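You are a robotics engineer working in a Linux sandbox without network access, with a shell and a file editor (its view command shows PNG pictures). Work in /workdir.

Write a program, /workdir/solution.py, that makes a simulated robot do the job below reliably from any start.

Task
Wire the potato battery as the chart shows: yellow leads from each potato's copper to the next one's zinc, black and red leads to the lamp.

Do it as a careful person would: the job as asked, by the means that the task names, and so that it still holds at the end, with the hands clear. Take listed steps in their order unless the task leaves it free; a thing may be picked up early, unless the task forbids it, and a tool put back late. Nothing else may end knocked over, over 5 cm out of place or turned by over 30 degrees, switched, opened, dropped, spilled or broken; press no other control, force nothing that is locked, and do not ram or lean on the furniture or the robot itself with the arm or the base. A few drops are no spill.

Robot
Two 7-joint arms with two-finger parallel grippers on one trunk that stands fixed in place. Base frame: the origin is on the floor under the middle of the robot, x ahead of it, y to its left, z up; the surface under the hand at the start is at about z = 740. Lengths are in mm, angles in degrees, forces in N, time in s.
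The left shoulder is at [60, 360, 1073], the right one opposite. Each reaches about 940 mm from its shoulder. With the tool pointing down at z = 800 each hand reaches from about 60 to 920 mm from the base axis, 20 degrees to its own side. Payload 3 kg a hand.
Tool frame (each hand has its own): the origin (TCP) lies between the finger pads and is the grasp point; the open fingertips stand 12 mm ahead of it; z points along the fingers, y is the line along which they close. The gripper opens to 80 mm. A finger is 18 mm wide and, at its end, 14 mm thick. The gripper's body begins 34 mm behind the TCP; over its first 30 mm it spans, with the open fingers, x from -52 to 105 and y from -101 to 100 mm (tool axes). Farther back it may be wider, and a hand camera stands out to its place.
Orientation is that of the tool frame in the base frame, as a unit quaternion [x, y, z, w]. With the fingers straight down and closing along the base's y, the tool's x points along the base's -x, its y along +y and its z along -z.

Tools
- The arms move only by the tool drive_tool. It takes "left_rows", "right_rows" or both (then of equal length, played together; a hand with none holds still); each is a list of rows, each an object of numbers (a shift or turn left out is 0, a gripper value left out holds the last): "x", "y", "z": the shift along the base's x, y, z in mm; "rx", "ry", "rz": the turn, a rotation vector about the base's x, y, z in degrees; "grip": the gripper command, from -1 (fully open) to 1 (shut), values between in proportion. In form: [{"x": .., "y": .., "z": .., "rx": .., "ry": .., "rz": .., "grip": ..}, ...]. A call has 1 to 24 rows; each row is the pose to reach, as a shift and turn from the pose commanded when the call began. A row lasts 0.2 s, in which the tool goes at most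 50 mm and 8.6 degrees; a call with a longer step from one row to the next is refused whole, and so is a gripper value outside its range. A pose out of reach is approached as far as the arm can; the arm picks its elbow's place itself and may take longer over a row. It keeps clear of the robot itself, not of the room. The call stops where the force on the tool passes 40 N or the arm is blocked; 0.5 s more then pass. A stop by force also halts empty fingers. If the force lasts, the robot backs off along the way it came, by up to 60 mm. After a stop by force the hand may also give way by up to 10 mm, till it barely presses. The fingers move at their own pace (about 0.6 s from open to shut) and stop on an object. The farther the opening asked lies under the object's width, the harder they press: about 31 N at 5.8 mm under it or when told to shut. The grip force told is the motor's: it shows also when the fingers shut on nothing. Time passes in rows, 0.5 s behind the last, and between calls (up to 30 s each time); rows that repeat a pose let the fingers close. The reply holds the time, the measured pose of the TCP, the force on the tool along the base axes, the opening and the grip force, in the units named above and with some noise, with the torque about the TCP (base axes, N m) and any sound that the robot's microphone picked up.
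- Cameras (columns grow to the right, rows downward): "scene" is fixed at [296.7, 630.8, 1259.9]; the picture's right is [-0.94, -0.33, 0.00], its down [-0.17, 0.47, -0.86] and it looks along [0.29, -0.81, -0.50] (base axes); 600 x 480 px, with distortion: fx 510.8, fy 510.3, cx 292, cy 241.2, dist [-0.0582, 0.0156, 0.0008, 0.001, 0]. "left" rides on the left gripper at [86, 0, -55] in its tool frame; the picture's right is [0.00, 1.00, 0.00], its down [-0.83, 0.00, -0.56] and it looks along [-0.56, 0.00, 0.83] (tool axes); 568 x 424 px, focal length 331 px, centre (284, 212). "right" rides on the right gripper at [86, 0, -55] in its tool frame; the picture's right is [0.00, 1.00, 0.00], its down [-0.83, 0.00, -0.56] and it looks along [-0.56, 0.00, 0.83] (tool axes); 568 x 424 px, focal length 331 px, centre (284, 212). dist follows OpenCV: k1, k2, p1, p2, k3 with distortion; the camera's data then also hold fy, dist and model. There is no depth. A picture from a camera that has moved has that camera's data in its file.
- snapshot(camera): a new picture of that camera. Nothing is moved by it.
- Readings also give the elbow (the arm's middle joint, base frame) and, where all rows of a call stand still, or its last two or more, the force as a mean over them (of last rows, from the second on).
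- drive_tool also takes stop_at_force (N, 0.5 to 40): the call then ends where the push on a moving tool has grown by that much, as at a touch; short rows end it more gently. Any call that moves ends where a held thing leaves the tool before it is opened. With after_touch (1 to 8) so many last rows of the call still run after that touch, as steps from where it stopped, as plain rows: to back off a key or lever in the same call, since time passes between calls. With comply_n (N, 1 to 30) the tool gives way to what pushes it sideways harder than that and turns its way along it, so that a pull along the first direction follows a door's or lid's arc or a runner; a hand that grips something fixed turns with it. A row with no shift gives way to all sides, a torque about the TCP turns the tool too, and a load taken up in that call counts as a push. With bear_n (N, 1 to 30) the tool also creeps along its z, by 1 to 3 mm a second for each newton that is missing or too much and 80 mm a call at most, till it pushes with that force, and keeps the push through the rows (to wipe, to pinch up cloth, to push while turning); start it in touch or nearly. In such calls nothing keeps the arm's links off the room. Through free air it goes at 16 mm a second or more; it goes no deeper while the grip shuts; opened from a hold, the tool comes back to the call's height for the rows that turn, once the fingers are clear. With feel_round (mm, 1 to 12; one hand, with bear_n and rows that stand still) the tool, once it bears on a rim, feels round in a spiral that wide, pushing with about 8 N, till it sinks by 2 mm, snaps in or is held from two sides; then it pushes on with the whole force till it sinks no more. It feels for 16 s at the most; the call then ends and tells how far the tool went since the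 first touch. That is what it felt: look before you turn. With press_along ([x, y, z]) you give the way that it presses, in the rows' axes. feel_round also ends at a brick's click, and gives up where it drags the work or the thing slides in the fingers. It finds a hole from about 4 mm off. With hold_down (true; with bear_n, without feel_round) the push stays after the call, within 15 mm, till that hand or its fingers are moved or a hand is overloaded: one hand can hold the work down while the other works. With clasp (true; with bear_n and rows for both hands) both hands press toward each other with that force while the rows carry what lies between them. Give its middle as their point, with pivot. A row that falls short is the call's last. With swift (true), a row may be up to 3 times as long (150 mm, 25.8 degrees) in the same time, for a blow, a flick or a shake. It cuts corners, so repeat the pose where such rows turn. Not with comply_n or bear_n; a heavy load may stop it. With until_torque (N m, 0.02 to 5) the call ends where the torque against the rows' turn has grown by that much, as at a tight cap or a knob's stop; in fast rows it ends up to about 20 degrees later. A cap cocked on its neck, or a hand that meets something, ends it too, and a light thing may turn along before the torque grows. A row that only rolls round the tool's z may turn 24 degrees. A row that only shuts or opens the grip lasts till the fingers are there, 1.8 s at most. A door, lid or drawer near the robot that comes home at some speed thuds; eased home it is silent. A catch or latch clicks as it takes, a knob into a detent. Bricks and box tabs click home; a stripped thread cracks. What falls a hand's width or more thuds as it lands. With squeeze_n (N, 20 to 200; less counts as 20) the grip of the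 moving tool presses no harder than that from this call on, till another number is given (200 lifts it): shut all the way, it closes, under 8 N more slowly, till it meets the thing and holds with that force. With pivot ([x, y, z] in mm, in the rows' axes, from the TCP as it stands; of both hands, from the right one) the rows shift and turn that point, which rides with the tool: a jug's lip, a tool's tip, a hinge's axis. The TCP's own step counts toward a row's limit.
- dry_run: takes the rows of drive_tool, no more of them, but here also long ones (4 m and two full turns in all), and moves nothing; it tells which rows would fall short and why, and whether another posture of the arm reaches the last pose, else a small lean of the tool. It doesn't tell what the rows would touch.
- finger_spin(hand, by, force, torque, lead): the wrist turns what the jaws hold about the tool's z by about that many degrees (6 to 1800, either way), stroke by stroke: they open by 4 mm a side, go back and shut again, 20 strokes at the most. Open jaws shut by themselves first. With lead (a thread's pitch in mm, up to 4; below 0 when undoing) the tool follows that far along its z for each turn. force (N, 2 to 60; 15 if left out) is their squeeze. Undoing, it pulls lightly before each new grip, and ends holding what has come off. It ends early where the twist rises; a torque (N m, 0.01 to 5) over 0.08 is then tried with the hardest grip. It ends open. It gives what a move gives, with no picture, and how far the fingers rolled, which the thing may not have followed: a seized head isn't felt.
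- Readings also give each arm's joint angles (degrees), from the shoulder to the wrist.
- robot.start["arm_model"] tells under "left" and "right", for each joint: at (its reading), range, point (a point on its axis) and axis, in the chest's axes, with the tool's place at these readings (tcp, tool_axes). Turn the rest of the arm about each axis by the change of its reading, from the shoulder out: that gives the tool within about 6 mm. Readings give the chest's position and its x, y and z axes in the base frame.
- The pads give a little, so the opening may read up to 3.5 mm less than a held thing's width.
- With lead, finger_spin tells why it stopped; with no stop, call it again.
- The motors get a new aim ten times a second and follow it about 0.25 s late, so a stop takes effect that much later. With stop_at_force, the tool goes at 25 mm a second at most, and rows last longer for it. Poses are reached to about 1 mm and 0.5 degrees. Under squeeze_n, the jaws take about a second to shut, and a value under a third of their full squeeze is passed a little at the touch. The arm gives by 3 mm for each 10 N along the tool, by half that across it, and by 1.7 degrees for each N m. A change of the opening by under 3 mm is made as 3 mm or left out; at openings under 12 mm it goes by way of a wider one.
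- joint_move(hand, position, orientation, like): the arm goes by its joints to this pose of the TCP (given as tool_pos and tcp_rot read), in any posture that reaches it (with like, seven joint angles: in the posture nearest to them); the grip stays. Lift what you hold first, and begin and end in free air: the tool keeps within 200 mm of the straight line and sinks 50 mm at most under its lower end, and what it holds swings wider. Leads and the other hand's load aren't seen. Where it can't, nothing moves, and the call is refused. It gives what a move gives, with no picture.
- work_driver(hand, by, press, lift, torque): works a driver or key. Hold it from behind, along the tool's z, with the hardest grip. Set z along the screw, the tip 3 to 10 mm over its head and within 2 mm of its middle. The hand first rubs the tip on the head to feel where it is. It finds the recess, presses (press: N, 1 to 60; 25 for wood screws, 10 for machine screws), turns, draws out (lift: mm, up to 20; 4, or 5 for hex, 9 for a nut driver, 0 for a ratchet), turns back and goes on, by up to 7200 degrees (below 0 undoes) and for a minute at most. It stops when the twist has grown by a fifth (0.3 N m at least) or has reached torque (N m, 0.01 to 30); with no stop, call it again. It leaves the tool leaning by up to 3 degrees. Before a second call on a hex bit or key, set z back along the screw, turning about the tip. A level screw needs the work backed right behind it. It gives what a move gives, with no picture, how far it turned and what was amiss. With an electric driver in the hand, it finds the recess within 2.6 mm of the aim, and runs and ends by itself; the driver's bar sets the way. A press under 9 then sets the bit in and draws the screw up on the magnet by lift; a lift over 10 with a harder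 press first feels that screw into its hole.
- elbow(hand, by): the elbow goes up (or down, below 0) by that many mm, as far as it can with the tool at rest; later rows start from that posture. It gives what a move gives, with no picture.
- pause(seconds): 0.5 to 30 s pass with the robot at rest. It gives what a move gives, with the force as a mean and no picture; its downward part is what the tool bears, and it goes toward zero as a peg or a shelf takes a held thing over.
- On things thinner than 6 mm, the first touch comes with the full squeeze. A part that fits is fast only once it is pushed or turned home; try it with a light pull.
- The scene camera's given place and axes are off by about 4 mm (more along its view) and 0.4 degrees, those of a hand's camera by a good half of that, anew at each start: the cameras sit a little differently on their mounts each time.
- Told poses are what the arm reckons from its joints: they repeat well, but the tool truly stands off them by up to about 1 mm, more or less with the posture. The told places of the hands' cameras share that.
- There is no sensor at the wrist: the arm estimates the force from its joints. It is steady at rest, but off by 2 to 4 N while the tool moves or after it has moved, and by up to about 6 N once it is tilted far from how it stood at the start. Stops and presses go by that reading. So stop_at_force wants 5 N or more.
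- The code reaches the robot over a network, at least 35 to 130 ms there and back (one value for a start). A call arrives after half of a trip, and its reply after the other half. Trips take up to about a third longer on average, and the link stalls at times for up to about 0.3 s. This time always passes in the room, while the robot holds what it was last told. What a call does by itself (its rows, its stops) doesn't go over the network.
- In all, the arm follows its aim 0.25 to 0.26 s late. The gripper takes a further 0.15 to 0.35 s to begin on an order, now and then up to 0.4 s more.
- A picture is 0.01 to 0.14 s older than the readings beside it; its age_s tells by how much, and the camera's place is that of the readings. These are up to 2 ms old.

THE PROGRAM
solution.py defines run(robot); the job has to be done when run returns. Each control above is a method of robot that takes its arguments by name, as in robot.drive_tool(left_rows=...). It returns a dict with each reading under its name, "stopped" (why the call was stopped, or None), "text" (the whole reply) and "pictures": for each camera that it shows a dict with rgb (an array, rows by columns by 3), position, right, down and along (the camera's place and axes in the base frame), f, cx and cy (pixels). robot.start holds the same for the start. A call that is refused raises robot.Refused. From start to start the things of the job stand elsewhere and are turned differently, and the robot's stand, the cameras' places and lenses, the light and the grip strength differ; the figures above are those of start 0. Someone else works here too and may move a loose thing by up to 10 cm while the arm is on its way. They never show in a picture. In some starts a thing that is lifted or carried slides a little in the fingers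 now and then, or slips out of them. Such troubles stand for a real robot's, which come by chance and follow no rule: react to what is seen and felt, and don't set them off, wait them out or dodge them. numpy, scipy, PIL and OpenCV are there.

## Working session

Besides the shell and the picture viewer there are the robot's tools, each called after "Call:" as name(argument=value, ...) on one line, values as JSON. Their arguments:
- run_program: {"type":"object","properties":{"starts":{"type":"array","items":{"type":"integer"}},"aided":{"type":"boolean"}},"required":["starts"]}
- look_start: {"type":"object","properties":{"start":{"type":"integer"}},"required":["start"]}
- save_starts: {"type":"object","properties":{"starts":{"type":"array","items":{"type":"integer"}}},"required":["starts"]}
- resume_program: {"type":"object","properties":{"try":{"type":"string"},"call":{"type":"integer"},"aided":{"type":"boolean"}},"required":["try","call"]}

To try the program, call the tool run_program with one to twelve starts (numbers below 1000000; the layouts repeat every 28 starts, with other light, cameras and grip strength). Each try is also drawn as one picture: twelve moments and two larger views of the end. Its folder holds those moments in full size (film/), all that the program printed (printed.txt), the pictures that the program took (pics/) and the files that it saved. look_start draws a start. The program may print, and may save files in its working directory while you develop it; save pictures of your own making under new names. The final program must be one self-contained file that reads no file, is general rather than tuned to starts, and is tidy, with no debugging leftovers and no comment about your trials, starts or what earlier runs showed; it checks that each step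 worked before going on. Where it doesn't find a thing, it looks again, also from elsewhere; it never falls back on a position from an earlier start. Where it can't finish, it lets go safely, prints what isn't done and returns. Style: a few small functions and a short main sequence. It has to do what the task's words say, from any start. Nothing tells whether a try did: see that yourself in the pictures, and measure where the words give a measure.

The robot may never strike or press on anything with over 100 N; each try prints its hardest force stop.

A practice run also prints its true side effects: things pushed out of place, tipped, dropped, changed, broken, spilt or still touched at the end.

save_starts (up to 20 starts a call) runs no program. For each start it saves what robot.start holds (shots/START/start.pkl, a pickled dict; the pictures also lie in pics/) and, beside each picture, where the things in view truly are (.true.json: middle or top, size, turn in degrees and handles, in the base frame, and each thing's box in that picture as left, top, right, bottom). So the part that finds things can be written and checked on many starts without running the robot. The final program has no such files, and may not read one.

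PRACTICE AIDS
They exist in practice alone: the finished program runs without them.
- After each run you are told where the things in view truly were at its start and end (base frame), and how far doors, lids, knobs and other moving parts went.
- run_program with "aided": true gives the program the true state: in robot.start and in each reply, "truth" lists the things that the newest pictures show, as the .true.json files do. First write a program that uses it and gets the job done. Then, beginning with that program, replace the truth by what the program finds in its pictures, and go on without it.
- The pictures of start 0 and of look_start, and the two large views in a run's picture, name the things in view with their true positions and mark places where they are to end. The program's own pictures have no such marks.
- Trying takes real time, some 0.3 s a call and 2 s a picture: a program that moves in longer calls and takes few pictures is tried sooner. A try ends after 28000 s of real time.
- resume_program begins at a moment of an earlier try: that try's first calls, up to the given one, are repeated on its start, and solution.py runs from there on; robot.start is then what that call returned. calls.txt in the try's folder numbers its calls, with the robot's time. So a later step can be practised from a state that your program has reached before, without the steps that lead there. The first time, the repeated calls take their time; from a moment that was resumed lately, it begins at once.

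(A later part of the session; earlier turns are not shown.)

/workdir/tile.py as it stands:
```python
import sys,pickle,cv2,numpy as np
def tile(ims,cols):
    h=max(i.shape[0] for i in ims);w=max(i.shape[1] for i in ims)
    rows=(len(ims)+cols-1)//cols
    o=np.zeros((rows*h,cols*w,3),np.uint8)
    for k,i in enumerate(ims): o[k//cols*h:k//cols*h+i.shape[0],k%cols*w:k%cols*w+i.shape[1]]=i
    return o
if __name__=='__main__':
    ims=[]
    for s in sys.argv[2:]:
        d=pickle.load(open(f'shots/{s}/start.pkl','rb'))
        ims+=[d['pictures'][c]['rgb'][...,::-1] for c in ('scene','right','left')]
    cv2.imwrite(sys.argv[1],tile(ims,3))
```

View /workdir/view/a.png

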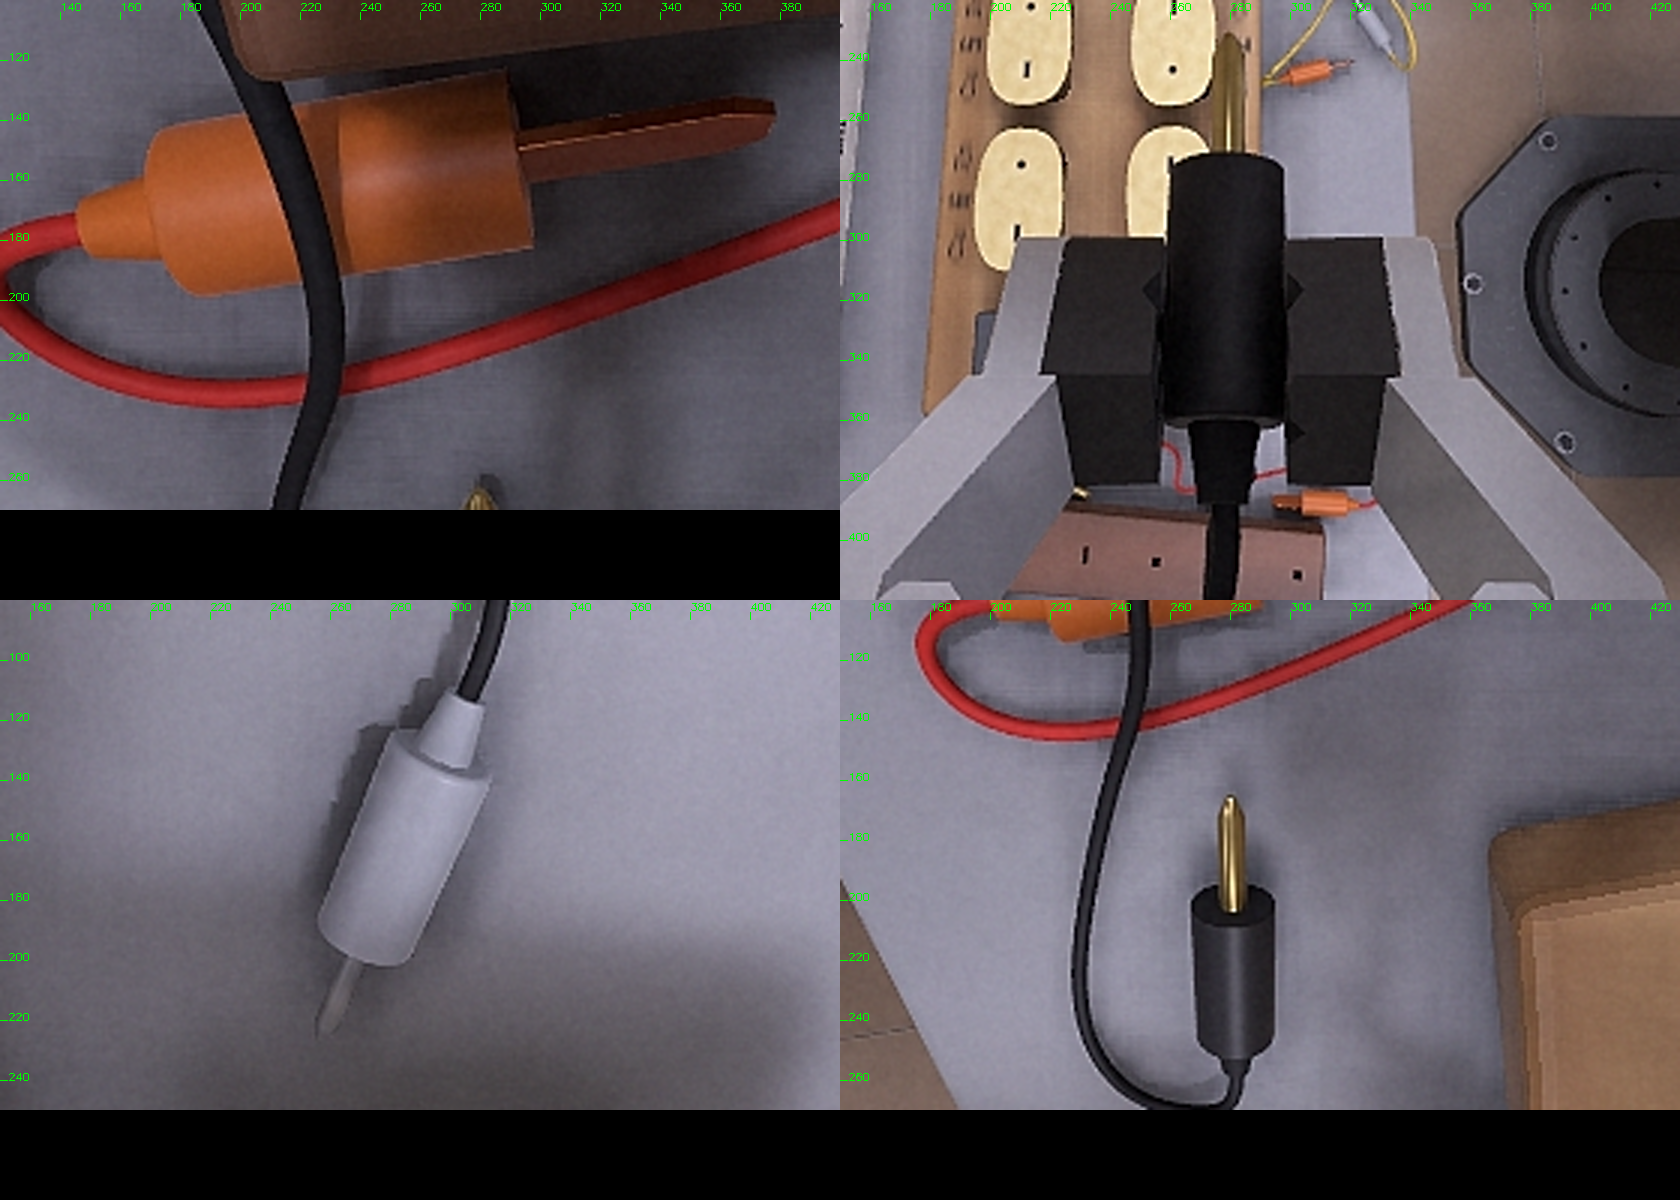

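```bash
cd /workdir && ls && cat src/10_base.py
```

```text
__pycache__
dev.py
io_.py
kin.py
m1.py
ortho.py
pics
runs
shots
solution.py
src
start0
t_cal.py
t_cal2.py
tile.py
tl.py
truth.py
view
"""Wire the potato battery.

Each lead is lifted off the table, its plugs are passed from hand to hand until one
hand holds them along their axis, and they are pushed into their holes under sight.
Lengths are in mm; poses are (position, rotation matrix) in the base frame.
"""
import cv2
import numpy as np
from scipy import ndimage, optimize
from scipy.spatial import cKDTree
from scipy.spatial.transform import Rotation

X, Y, Z = np.eye(3)
HANDS = ("left", "right")
SIDE = {"left": 1, "right": -1}
OTHER = {"left": "right", "right": "left"}
CAMERA_AT, CAMERA_PITCH = np.array([86.0, 0.0, -55.0]), 34.0


class Setback(Exception):
    """A step did not work out; the lead in work is begun anew."""


# ---------------------------------------------------------------- geometry

def unit(v):
    v = np.asarray(v, float)
    return v / (np.linalg.norm(v, axis=-1, keepdims=True) + 1e-12)


def turn(axis, degrees):
    return Rotation.from_rotvec(unit(axis) * np.radians(degrees)).as_matrix()


def rotvec(R):
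    return np.degrees(Rotation.from_matrix(R).as_rotvec())


def angle(a, b):
    return np.degrees(np.arccos(np.clip(unit(a) @ unit(b), -1, 1)))


def frame(z, x):
    """Tool axes with the fingers along z and the camera's side towards x."""
    z = unit(z)
    x = unit(x - z * (x @ z))
    return np.column_stack([x, np.cross(z, x), z])


def viewpoint(eye, target, up):
    """The tool pose that puts the hand's camera at eye, looking at target."""
    R = frame(target - eye, up) @ turn(Y, CAMERA_PITCH)
    return eye - R @ CAMERA_AT, R


def grid(xs, ys, z):
    return np.stack(np.broadcast_arrays(xs[:, None], ys[None, :], float(z)), -1)


def sample(image, uv, nearest=False):
    """The image's values at the pixels uv (any shape); zero outside."""
    flat = np.asarray(uv, np.float32).reshape(-1, 2)
    count = len(flat)
    flat = np.resize(flat, (count // 1024 + 1, 1024, 2))
    out = cv2.remap(image, flat, None, cv2.INTER_NEAREST if nearest else cv2.INTER_LINEAR)
    return out.reshape((-1,) + image.shape[2:])[:count].reshape(uv.shape[:-1] + image.shape[2:])


class Picture:
    """A picture of a hand's camera, with the camera's place corrected by its calibration."""

    def __init__(self, data, hand, correction=np.zeros(6), white=np.ones(3)):
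        self.hand, self.raw = hand, data["rgb"].astype(np.float32)
        self.f, self.centre = data["f"], np.array([data["cx"], data["cy"]]) - 0.5
        self.told = np.array(data["position"]), np.column_stack([data["right"], data["down"], data["along"]])
        self.correct(correction)
        self.balance(white)

    def correct(self, correction):
        eye, axes = self.told
        self.eye = eye + axes @ correction[:3]
        self.axes = axes @ Rotation.from_rotvec(np.radians(correction[3:])).as_matrix()

    def balance(self, white):
        self.log = np.log(self.raw / white.astype(np.float32) + 10)

    def project(self, points):
        local = (points - self.eye) @ self.axes
        return self.f * local[..., :2] / np.maximum(local[..., 2:], 1.0) + self.centre

    def ray(self, uv):
        xy = (np.asarray(uv, float) - self.centre) / self.f
        return unit(np.concatenate([xy, np.ones_like(xy[..., :1])], -1) @ self.axes.T)

    def on_level(self, uv, z):
        ray = self.ray(uv)
        return self.eye + ray * (z - self.eye[2]) / ray[..., 2:]

    def lookup(self, image, points):
        return sample(image, self.project(points))
```

```bash
cd /workdir && cat dev.py && cat kin.py && cat t_cal.py && cat solution.py && cat io_.py tl.py truth.py ortho.py
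```

```text
import numpy as np, time, pickle, os, sys
from scipy.spatial.transform import Rotation as Rot
np.set_printoptions(precision=2,suppress=True,linewidth=150)
DOWN=Rot.from_quat([0,1,0,0])
def unit(v): v=np.asarray(v,float); return v/np.linalg.norm(v)
def frame(z,x):
    z=unit(z); x=unit(np.asarray(x,float)-z*np.dot(x,z)); return Rot.from_matrix(np.c_[x,np.cross(z,x),z])
class Dev:
    def __init__(s,robot):
        s.r=robot; s.o=robot.start; s.st={}
        for h in ('left','right'): s.sync(h)
    def sync(s,h): s.st[h]=[np.array(s.o[h+'_tool_pos']),Rot.from_quat(s.o[h+'_tcp_rot'])]
    def pose(s,h): return np.array(s.o[h+'_tool_pos']),Rot.from_quat(s.o[h+'_tcp_rot'])
    def rep(s,h,tag=''):
        o=s.o; print(tag,h,'t',o['t'],o['stopped'],o[h+'_tool_pos'],'F',o[h+'_contact_force'],'w',o[h+'_grip_width'],o[h+'_grasp_force'],'q',o[h+'_joint angles'],[l for l in o['text'].split('\n') if 'sound' in l or 'short' in l])
    def go(s,h,p=None,R=None,grip=None,step=40,**kw):
        p0,R0=s.st[h]; p=p0 if p is None else np.array(p,float); R=R0 if R is None else R
        d=p-p0; r=np.degrees((R*R0.inv()).as_rotvec())
        n=min(24,int(max(np.linalg.norm(d)/step,np.linalg.norm(r)/8))+1)
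        rows=[dict(zip(('x','y','z','rx','ry','rz'),map(float,np.r_[d,r]*k/n))) for k in range(1,n+1)]
        if grip is not None: rows[0]['grip']=1-grip/40
        s.o=s.r.drive_tool(**{h+'_rows':rows},**kw); s.st[h]=[p,R]
        pm,Rm=s.pose(h); e=np.linalg.norm(pm-p); a=np.degrees((Rm*R.inv()).magnitude())
        s.rep(h,'go e=%.1f a=%.1f'%(e,a))
        if s.o['stopped'] or e>4 or a>3: print(s.o['text'][:300] if s.o['stopped'] else s.o['text'][-400:]); s.sync(h)
        return s.o
    def jm(s,h,p,R,**kw):
        try: s.o=s.r.joint_move(hand=h,position=list(map(float,p)),orientation=list(map(float,R.as_quat())),**kw); s.st[h]=[np.array(p,float),R]; s.rep(h,'jm')
        except s.r.Refused as e: print('refused',e)
    def grip(s,h,w,**kw): return s.go(h,grip=w,**kw)
    def wait(s,t): s.o=s.r.pause(seconds=t)
    def snap(s,c): return s.r.snapshot(camera=c)['pictures'][c]
    def jk(s,h,p,R):
        from kin import best
        s.jm(h,p,R,like=[float(x) for x in best(h,p,R)[3]])
    def find(s,cam,name):
        o=s.r.snapshot(camera=cam); T=[t for t in o.get('truth',[]) if name in t['name']]
        T=max(T,key=lambda t:t['centre'][2]); print(T); return T
import numpy as np,pickle
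from scipy.spatial.transform import Rotation as Rot
from dev import frame,unit
S=pickle.load(open('/workdir/shots/0/start.pkl','rb'))
class Arm:
    def __init__(s,start,h):
        m=start['arm_model'][h]; A=np.array(start['chest axes']).T; c=np.array(start['chest position'])
        s.q0=np.radians(m['at']); s.lim=np.radians(m['range']); s.P=np.array(m['point'])@A.T+c; s.A=np.array(m['axis'])@A.T
        s.tcp=A@m['tcp']+c; s.R=A@np.array(m['tool_axes']).T
    def fk(s,q):
        R=np.eye(3);t=np.zeros(3);P=[];A=[]
        Ms=Rot.from_rotvec(s.A*(q-s.q0)[:,None]).as_matrix()
        for p,a,M in zip(s.P,s.A,Ms):
            P.append(R@p+t);A.append(R@a)
            t=t+R@(p-M@p);R=R@M
        return R@s.tcp+t,R@s.R,np.array(P),np.array(A)
    def ik(s,p,R,q,n=80):
        q=q.copy();mid=s.lim.mean(1);half=(s.lim[:,1]-s.lim[:,0])/2
        for i in range(n):
            t,M,P,A=s.fk(q)
            e=np.r_[(p-t)/300,Rot.from_matrix(R@M.T).as_rotvec()]
            J=np.r_[np.cross(A,t-P).T/300,A.T]
            Ji=J.T@np.linalg.inv(J@J.T+1e-3*np.eye(6))
            u=(q-mid)/half
            dq=Ji@e-(np.eye(7)-Ji@J)@(0.3*u**5+0.02*u)*(i<n-10)
            q=np.clip(q+dq*min(1,.3/np.abs(dq).max()),s.lim[:,0],s.lim[:,1])
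        return q,np.linalg.norm(e)*300,np.degrees(np.minimum(q-s.lim[:,0],s.lim[:,1]-q).min())
ARM={h:Arm(S,h) for h in ('left','right')}
def best(h,p,R):
    a=ARM[h];res=[]
    for q7 in (-150,-50,60):
      for q5 in (-60,60):
        q,e,m=a.ik(np.array(p,float),R.as_matrix(),np.radians([0,0,0,120,q5,80,q7]))
        res.append((e>2,-m,e,np.degrees(q).round()))
    res.sort(key=lambda r:r[:2]);return res[0]
if __name__=='__main__':
    for h,sg in (('left',1),('right',-1)):
        for az in (90,70,50,30):
            u=np.array([np.cos(np.radians(az)),-sg*np.sin(np.radians(az)),0]);Z=np.array([0,0,1.])
            for p in ([480,-50,980],[600,-50,980]):
                print(h,az,p,'side',best(h,p,frame(u,-Z))[1:])
            o='right' if h=='left' else 'left'
            for p in ([480,-50,1280],[480,-50,1000]):
              for t in (45,70):
                c,s=np.cos(np.radians(t)),np.sin(np.radians(t))
                zs=u*c-Z*s; d=-Z*c-u*s
                print('    V',t,p,'S',best(h,p,frame(zs,d))[1],'I in',best(o,p,frame(d,-zs))[1:], 'I out',best(o,p,frame(d,zs))[1])
exec(open('src/10_base.py').read())
from io_ import load
import glob,sys
HOLES=np.array([[r*45,y+k,0] for r in(-1,1) for y in (98,0,-98) for k in (20,-20)],float)
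def find_hole(pic,at,reach):
    t=np.arange(-reach-7,reach+7.1,.5)
    G=grid(t+at[0],t+at[1],at[2]);P=pic.lookup(pic.log,G)
    if P.min()<=0: return None
    med=np.median(P.reshape(-1,3),0)
    if med[1]-med[2]<.15 or med[0]-med[1]>.25: return None
    d=P-med
    w=np.maximum(-d.mean(2)/.5,(d[...,2]-d[...,1])/(med[1]-med[2]))
    L,n=ndimage.label(w>.55)
    for i in range(1,n+1):
        m=L==i
        if 30<m.sum()<260 and not(m[[0,-1]].any() or m[:,[0,-1]].any()):
            m=ndimage.binary_dilation(m,iterations=2);ww=np.clip(w-.3,0,.5)*m
            c=(G*ww[...,None]).sum((0,1))/ww.sum()
            if np.linalg.norm(c-at)<reach: return pic.project(c)
for run in sorted(glob.glob('runs/01[01]_start*')):
    B=np.array(open(run+'/printed.txt').readline().split('[')[1].split(']')[0].split(),float);B[2]=789
    pics=[Picture(load(f),'left' if 'left' in f else 'right') for f in sorted(glob.glob(run+'/pics/*.png')) if '000_' not in f]
    H=HOLES+B;x=np.r_[np.zeros(14),H.ravel()]
    for reach in (11,4):
        obs=[(p,k,uv) for p in pics for k in range(12) if (uv:=find_hole(p,x[14:].reshape(-1,3)[k],reach)) is not None]
        def res(x):
            for p in pics: p.correct(x[:6] if p.hand=='left' else x[6:12])
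            H=x[14:].reshape(-1,3)
            return np.r_[np.concatenate([(p.project(H[k])-p.centre)*(1+x[12+(p.hand=='right')]*0)+p.centre-uv for p,k,uv in obs]),x[:14]*np.r_[[.05,.05,.05,.5,.5,.5]*2,1,1]]
        r=optimize.least_squares(res,x,loss='soft_l1',f_scale=.7);x=r.x;res(x)
    H=x[14:].reshape(-1,3);c=H.mean(0);u=(H[[0,6]]-H[[5,11]]).sum(0);yaw=-np.degrees(np.arctan2(u[0],u[1]))
    loc=(H-c)@turn(Z,yaw)
    print(run[5:],len(obs),'rms %.2f'%np.sqrt(np.mean(r.fun**2)),c,'yaw %.2f'%yaw,'dev',np.abs(loc-HOLES).max(0),x[:12].round(1))
import sys; sys.path.insert(0,'/workdir')
from dev import *
import cv2
from ortho import proj
from io_ import onz
Z=np.array([0,0,1.])
CAM=np.array([86,0,-55.])
def view(c,at,up):
    a=unit(np.asarray(at,float)-c); up=unit(up-a*np.dot(up,a)); k=np.radians(34)
    R=frame(a*np.cos(k)+up*np.sin(k),up)
    return np.asarray(c)-R.apply(CAM),R
def both(D,T):
    n=1;M={}
    for h,(p,R) in T.items():
        p0,R0=D.st[h]; d=p-p0; r=np.degrees((R*R0.inv()).as_rotvec()); M[h]=np.r_[d,r]
        n=max(n,int(max(np.linalg.norm(d)/45,np.linalg.norm(r)/8.3))+1)
    D.o=D.r.drive_tool(**{h+'_rows':[dict(zip(('x','y','z','rx','ry','rz'),map(float,m*k/n))) for k in range(1,n+1)] for h,m in M.items()})
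    for h,(p,R) in T.items():
        D.st[h]=[p,R]; pm,Rm=D.pose(h); e=np.linalg.norm(pm-p); a=np.degrees((Rm*R.inv()).magnitude())
        if e>3 or a>2 or D.o['stopped']: D.rep(h,'SHORT %.0f %.0f'%(e,a)); D.sync(h)
def board(pics):
    xs=np.arange(300,800,2.);ys=np.arange(-450,300,2.);G=np.stack(np.broadcast_arrays(xs[:,None],ys[None],789),-1);acc=0
    for p in pics:
        im=p['rgb'].astype('f4');l=np.log(im+8);m=((l[...,1]-l[...,2]>.2)&(l[...,0]-l[...,1]<.22)).astype('f4')
        u,v=proj(p,G);acc=acc+cv2.remap(m,u.astype('f4'),v.astype('f4'),1)
    K=np.full((91,161),-.5,'f4')
    for i in (-45,45):
        for j in (-98,0,98): cv2.ellipse(K,(80+j//2,45+i//2),(19,13),0,0,360,1,-1)
    s=cv2.filter2D(acc,-1,K,borderType=0);i,j=np.unravel_index(s.argmax(),s.shape);return np.array([xs[i],ys[j],740.])
def run(robot):
    D=Dev(robot); X=np.array([1.,0,0]);Y=np.array([0,1.,0])
    both(D,{'left':view(np.array([430,100,1160.]),[540,60,740],-X),'right':view(np.array([430,-260,1160.]),[540,-220,740],-X)})
    B=board([D.snap('left'),D.snap('right')]); print('board',B)
    for dx,cols in ((-130,(0,1,2)),(0,(2,1,0))):
        for k in cols:
            T={}
            for h,y in (('left',(150,280,410)[k]),('right',(-290,-140,10)[k])):
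                c=B+[dx,y,300]; T[h]=view(c,c+[55 if dx<-100 else 100,0,-300],-X)
            both(D,T); D.snap('left'); D.snap('right')
    for h,sg,o in (('left',1,'right'),('right',-1,'left')):
        both(D,{o:(np.array([450,-sg*420,1100.]),DOWN)})
        for az,r in ((120,60),(75,170),(30,30),(215,150)):
            if az==215: both(D,{h:(B+[-60,sg*40,270],frame(-Z,-X+sg*Y))})
            u=np.array([np.cos(np.radians(az)),sg*np.sin(np.radians(az)),0]); at=B+[0,sg*30,49]
            both(D,{h:view(at+u*r+Z*230,at+u*20,u)}); D.snap(h)
import json,cv2,numpy as np
np.set_printoptions(precision=2,suppress=True,linewidth=170)
def load(f):
    f=f[:-4] if f.endswith('.png') else f
    p={k:(np.array(v,float) if isinstance(v,list) else v) for k,v in json.load(open(f+'.json')).items()}
    p['rgb']=np.ascontiguousarray(cv2.imread(f+'.png')[...,::-1]);return p
def ray(p,u,v):
    d=p['along']+p['right']*(u-p['cx'])/p['f']+p['down']*(v-p['cy'])/p['f'];return d/np.linalg.norm(d)
def tri(obs):
    A=np.zeros((3,3));b=np.zeros(3)
    for p,u,v in obs:
        d=ray(p,u,v);M=np.eye(3)-np.outer(d,d);A+=M;b+=M@p['position']
    return np.linalg.solve(A,b)
def onz(p,u,v,z):
    d=ray(p,u,v);return p['position']+d*(z-p['position'][2])/d[2]
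import sys,cv2
from tile import tile
out,cols,scale=sys.argv[1],int(sys.argv[2]),float(sys.argv[3])
ims=[]
for f in sys.argv[4:]:
    i=cv2.resize(cv2.imread(f),None,fx=scale,fy=scale,interpolation=cv2.INTER_CUBIC if scale>1 else cv2.INTER_AREA)
    cv2.putText(i,f.split('/')[-1][:-4],(4,16),0,.5,(0,255,0),1);ims.append(i)
cv2.imwrite(out,tile(ims,cols))
import json,glob
def things(s):
    out={}
    for c in ('scene','left','right'):
        d=json.load(open(f'shots/{s}/pics/000_{c}.true.json'))
        for t in d['things']:
            out[(t['name'],tuple(t['centre']))]=t
    return list(out.values())
if __name__=='__main__':
    import collections
    for s in range(30):
        T=things(s)
        print(s,collections.Counter(t['name'] for t in T if 'plug' not in t['name'] and 'lead' not in t['name']),' '.join(f"{t['name'][0]}({t['centre'][0]:.0f},{t['centre'][1]:.0f},{t['centre'][2]:.0f}|{t.get('tilt')})" for t in T if 'plug' in t['name']))
import numpy as np,cv2,pickle
from truth import things
def proj(p,P):
    d=np.asarray(P,float)-p['position']
    z=d@p['along']; x=d@p['right']/z; y=d@p['down']/z
    if 'dist' in p:
        k1,k2,p1,p2,k3=p['dist'];r=x*x+y*y;k=1+k1*r+k2*r*r+k3*r**3
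        x,y=x*k+2*p1*x*y+p2*(r+2*x*x),y*k+p1*(r+2*y*y)+2*p2*x*y
    u=p['f']*x+p['cx'];v=p.get('fy',p['f'])*y+p['cy']
    return np.where(z>0,u,-1e4),np.where(z>0,v,-1e4)
def ortho(p,z=746,X=(320,860),Y=(-620,420),s=0.85):
    xs=np.arange(X[1],X[0],-1/s);ys=np.arange(Y[1],Y[0],-1/s)
    G=np.stack(np.broadcast_arrays(xs[:,None],ys[None],z),-1)
    u,v=proj(p,G)
    return cv2.remap(np.ascontiguousarray(p['rgb'][...,::-1]),u.astype('f4'),v.astype('f4'),cv2.INTER_LINEAR)
if __name__=='__main__':
    from tile import tile
    ims=[]
    for s in range(28):
        d=pickle.load(open(f'shots/{s}/start.pkl','rb'))['pictures']
        o=ortho(d['scene'])
        for t in things(s):
            if 'plug' in t['name']:
                c=t['centre'];cv2.circle(o,(int((420-c[1])*.85),int((860-c[0])*.85)),14,{'z':(255,255,255),'c':(0,128,255),'r':(0,0,255),'b':(0,0,0)}[t['name'][0]],1)
        cv2.putText(o,str(s),(10,30),0,1,(0,255,0),2)
        ims.append(o)
    for k in range(4): cv2.imwrite(f'view/o{k}.png',tile(ims[k*8:k*8+8],2))
```

```bash
cd /workdir && ls runs view runs/011_start4/pics && cat runs/009_start0/calls.txt | cut -c1-220 | tail -50
```

```text
runs:
002_start1
004_start0
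005_start0
006_start0
007_start0
008_start0
009_start0
010_start0
010_start5
011_start1
011_start12
011_start14
011_start18
011_start20
011_start26
011_start4
011_start6
011_start7
011_start9

runs/011_start4/pics:
000_left.json
000_left.png
000_right.json
000_right.png
000_scene.json
000_scene.png
002_left.json
002_left.png
003_right.json
003_right.png
005_left.json
005_left.png
006_right.json
006_right.png
009_left.json
009_left.png
010_right.json
010_right.png
012_left.json
012_left.png
013_right.json
013_right.png
015_left.json
015_left.png
017_right.json
017_right.png
019_left.json
019_left.png
020_right.json
020_right.png
022_left.json
022_left.png
023_right.json
023_right.png
027_left.json
027_left.png
029_left.json
029_left.png
032_left.json
032_left.png
036_left.json
036_left.png
040_right.json
040_right.png
042_right.json
042_right.png
044_right.json
044_right.png
048_right.json
048_right.png

view:
a.png
b.png
c.png
o0.png
o1.png
o2.png
o3.png
1 2.4 s drive_tool
2 3.7 s drive_tool
3 4.9 s drive_tool
4 7.8 s drive_tool
5 10.7 s drive_tool
6 15.2 s joint_move
7 17.7 s pause
8 17.8 s snapshot
9 19.7 s drive_tool
10 19.7 s snapshot
11 20.7 s drive_tool
12 20.8 s snapshot
13 20.8 s snapshot
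14 22.3 s drive_tool
15 22.4 s snapshot
16 23.5 s drive_tool
17 23.6 s snapshot
18 23.6 s snapshot
19 25.6 s drive_tool
20 27.5 s drive_tool
21 28.8 s drive_tool
22 30.2 s drive_tool
23 31.7 s drive_tool
24 33.3 s pause
25 33.3 s snapshot
26 33.3 s snapshot
27 34.5 s drive_tool
28 37.2 s joint_move
29 38.4 s drive_tool
30 38.4 s snapshot
31 38.5 s snapshot
32 39.4 s drive_tool
33 39.5 s snapshot
34 39.5 s snapshot
35 40.7 s drive_tool
36 40.7 s snapshot
37 41.9 s drive_tool
38 42.0 s snapshot
39 42.0 s snapshot
40 43.4 s drive_tool
41 43.4 s snapshot
42 43.5 s snapshot
43 44.4 s drive_tool
44 44.5 s snapshot
45 45.6 s drive_tool
46 45.7 s snapshot
47 45.7 s snapshot
```

View /workdir/start0/pics/000_scene.png

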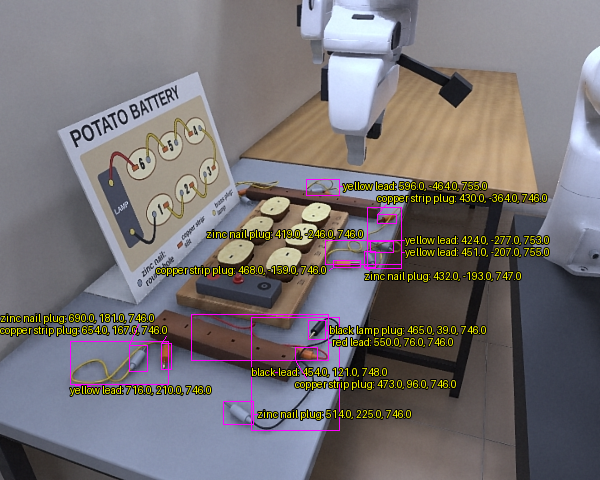

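```bash
cd /workdir && python3 tl.py view/a.png 3 0.9 runs/011_start4/pics/{002_left,003_right,005_left,006_right,009_left,010_right,012_left,013_right,015_left,017_right,019_left,020_right}.png && python3 tl.py view/b.png 4 0.75 $(ls runs/009_start0/pics/*.png | tail -20)
```

```text
(no output)
```

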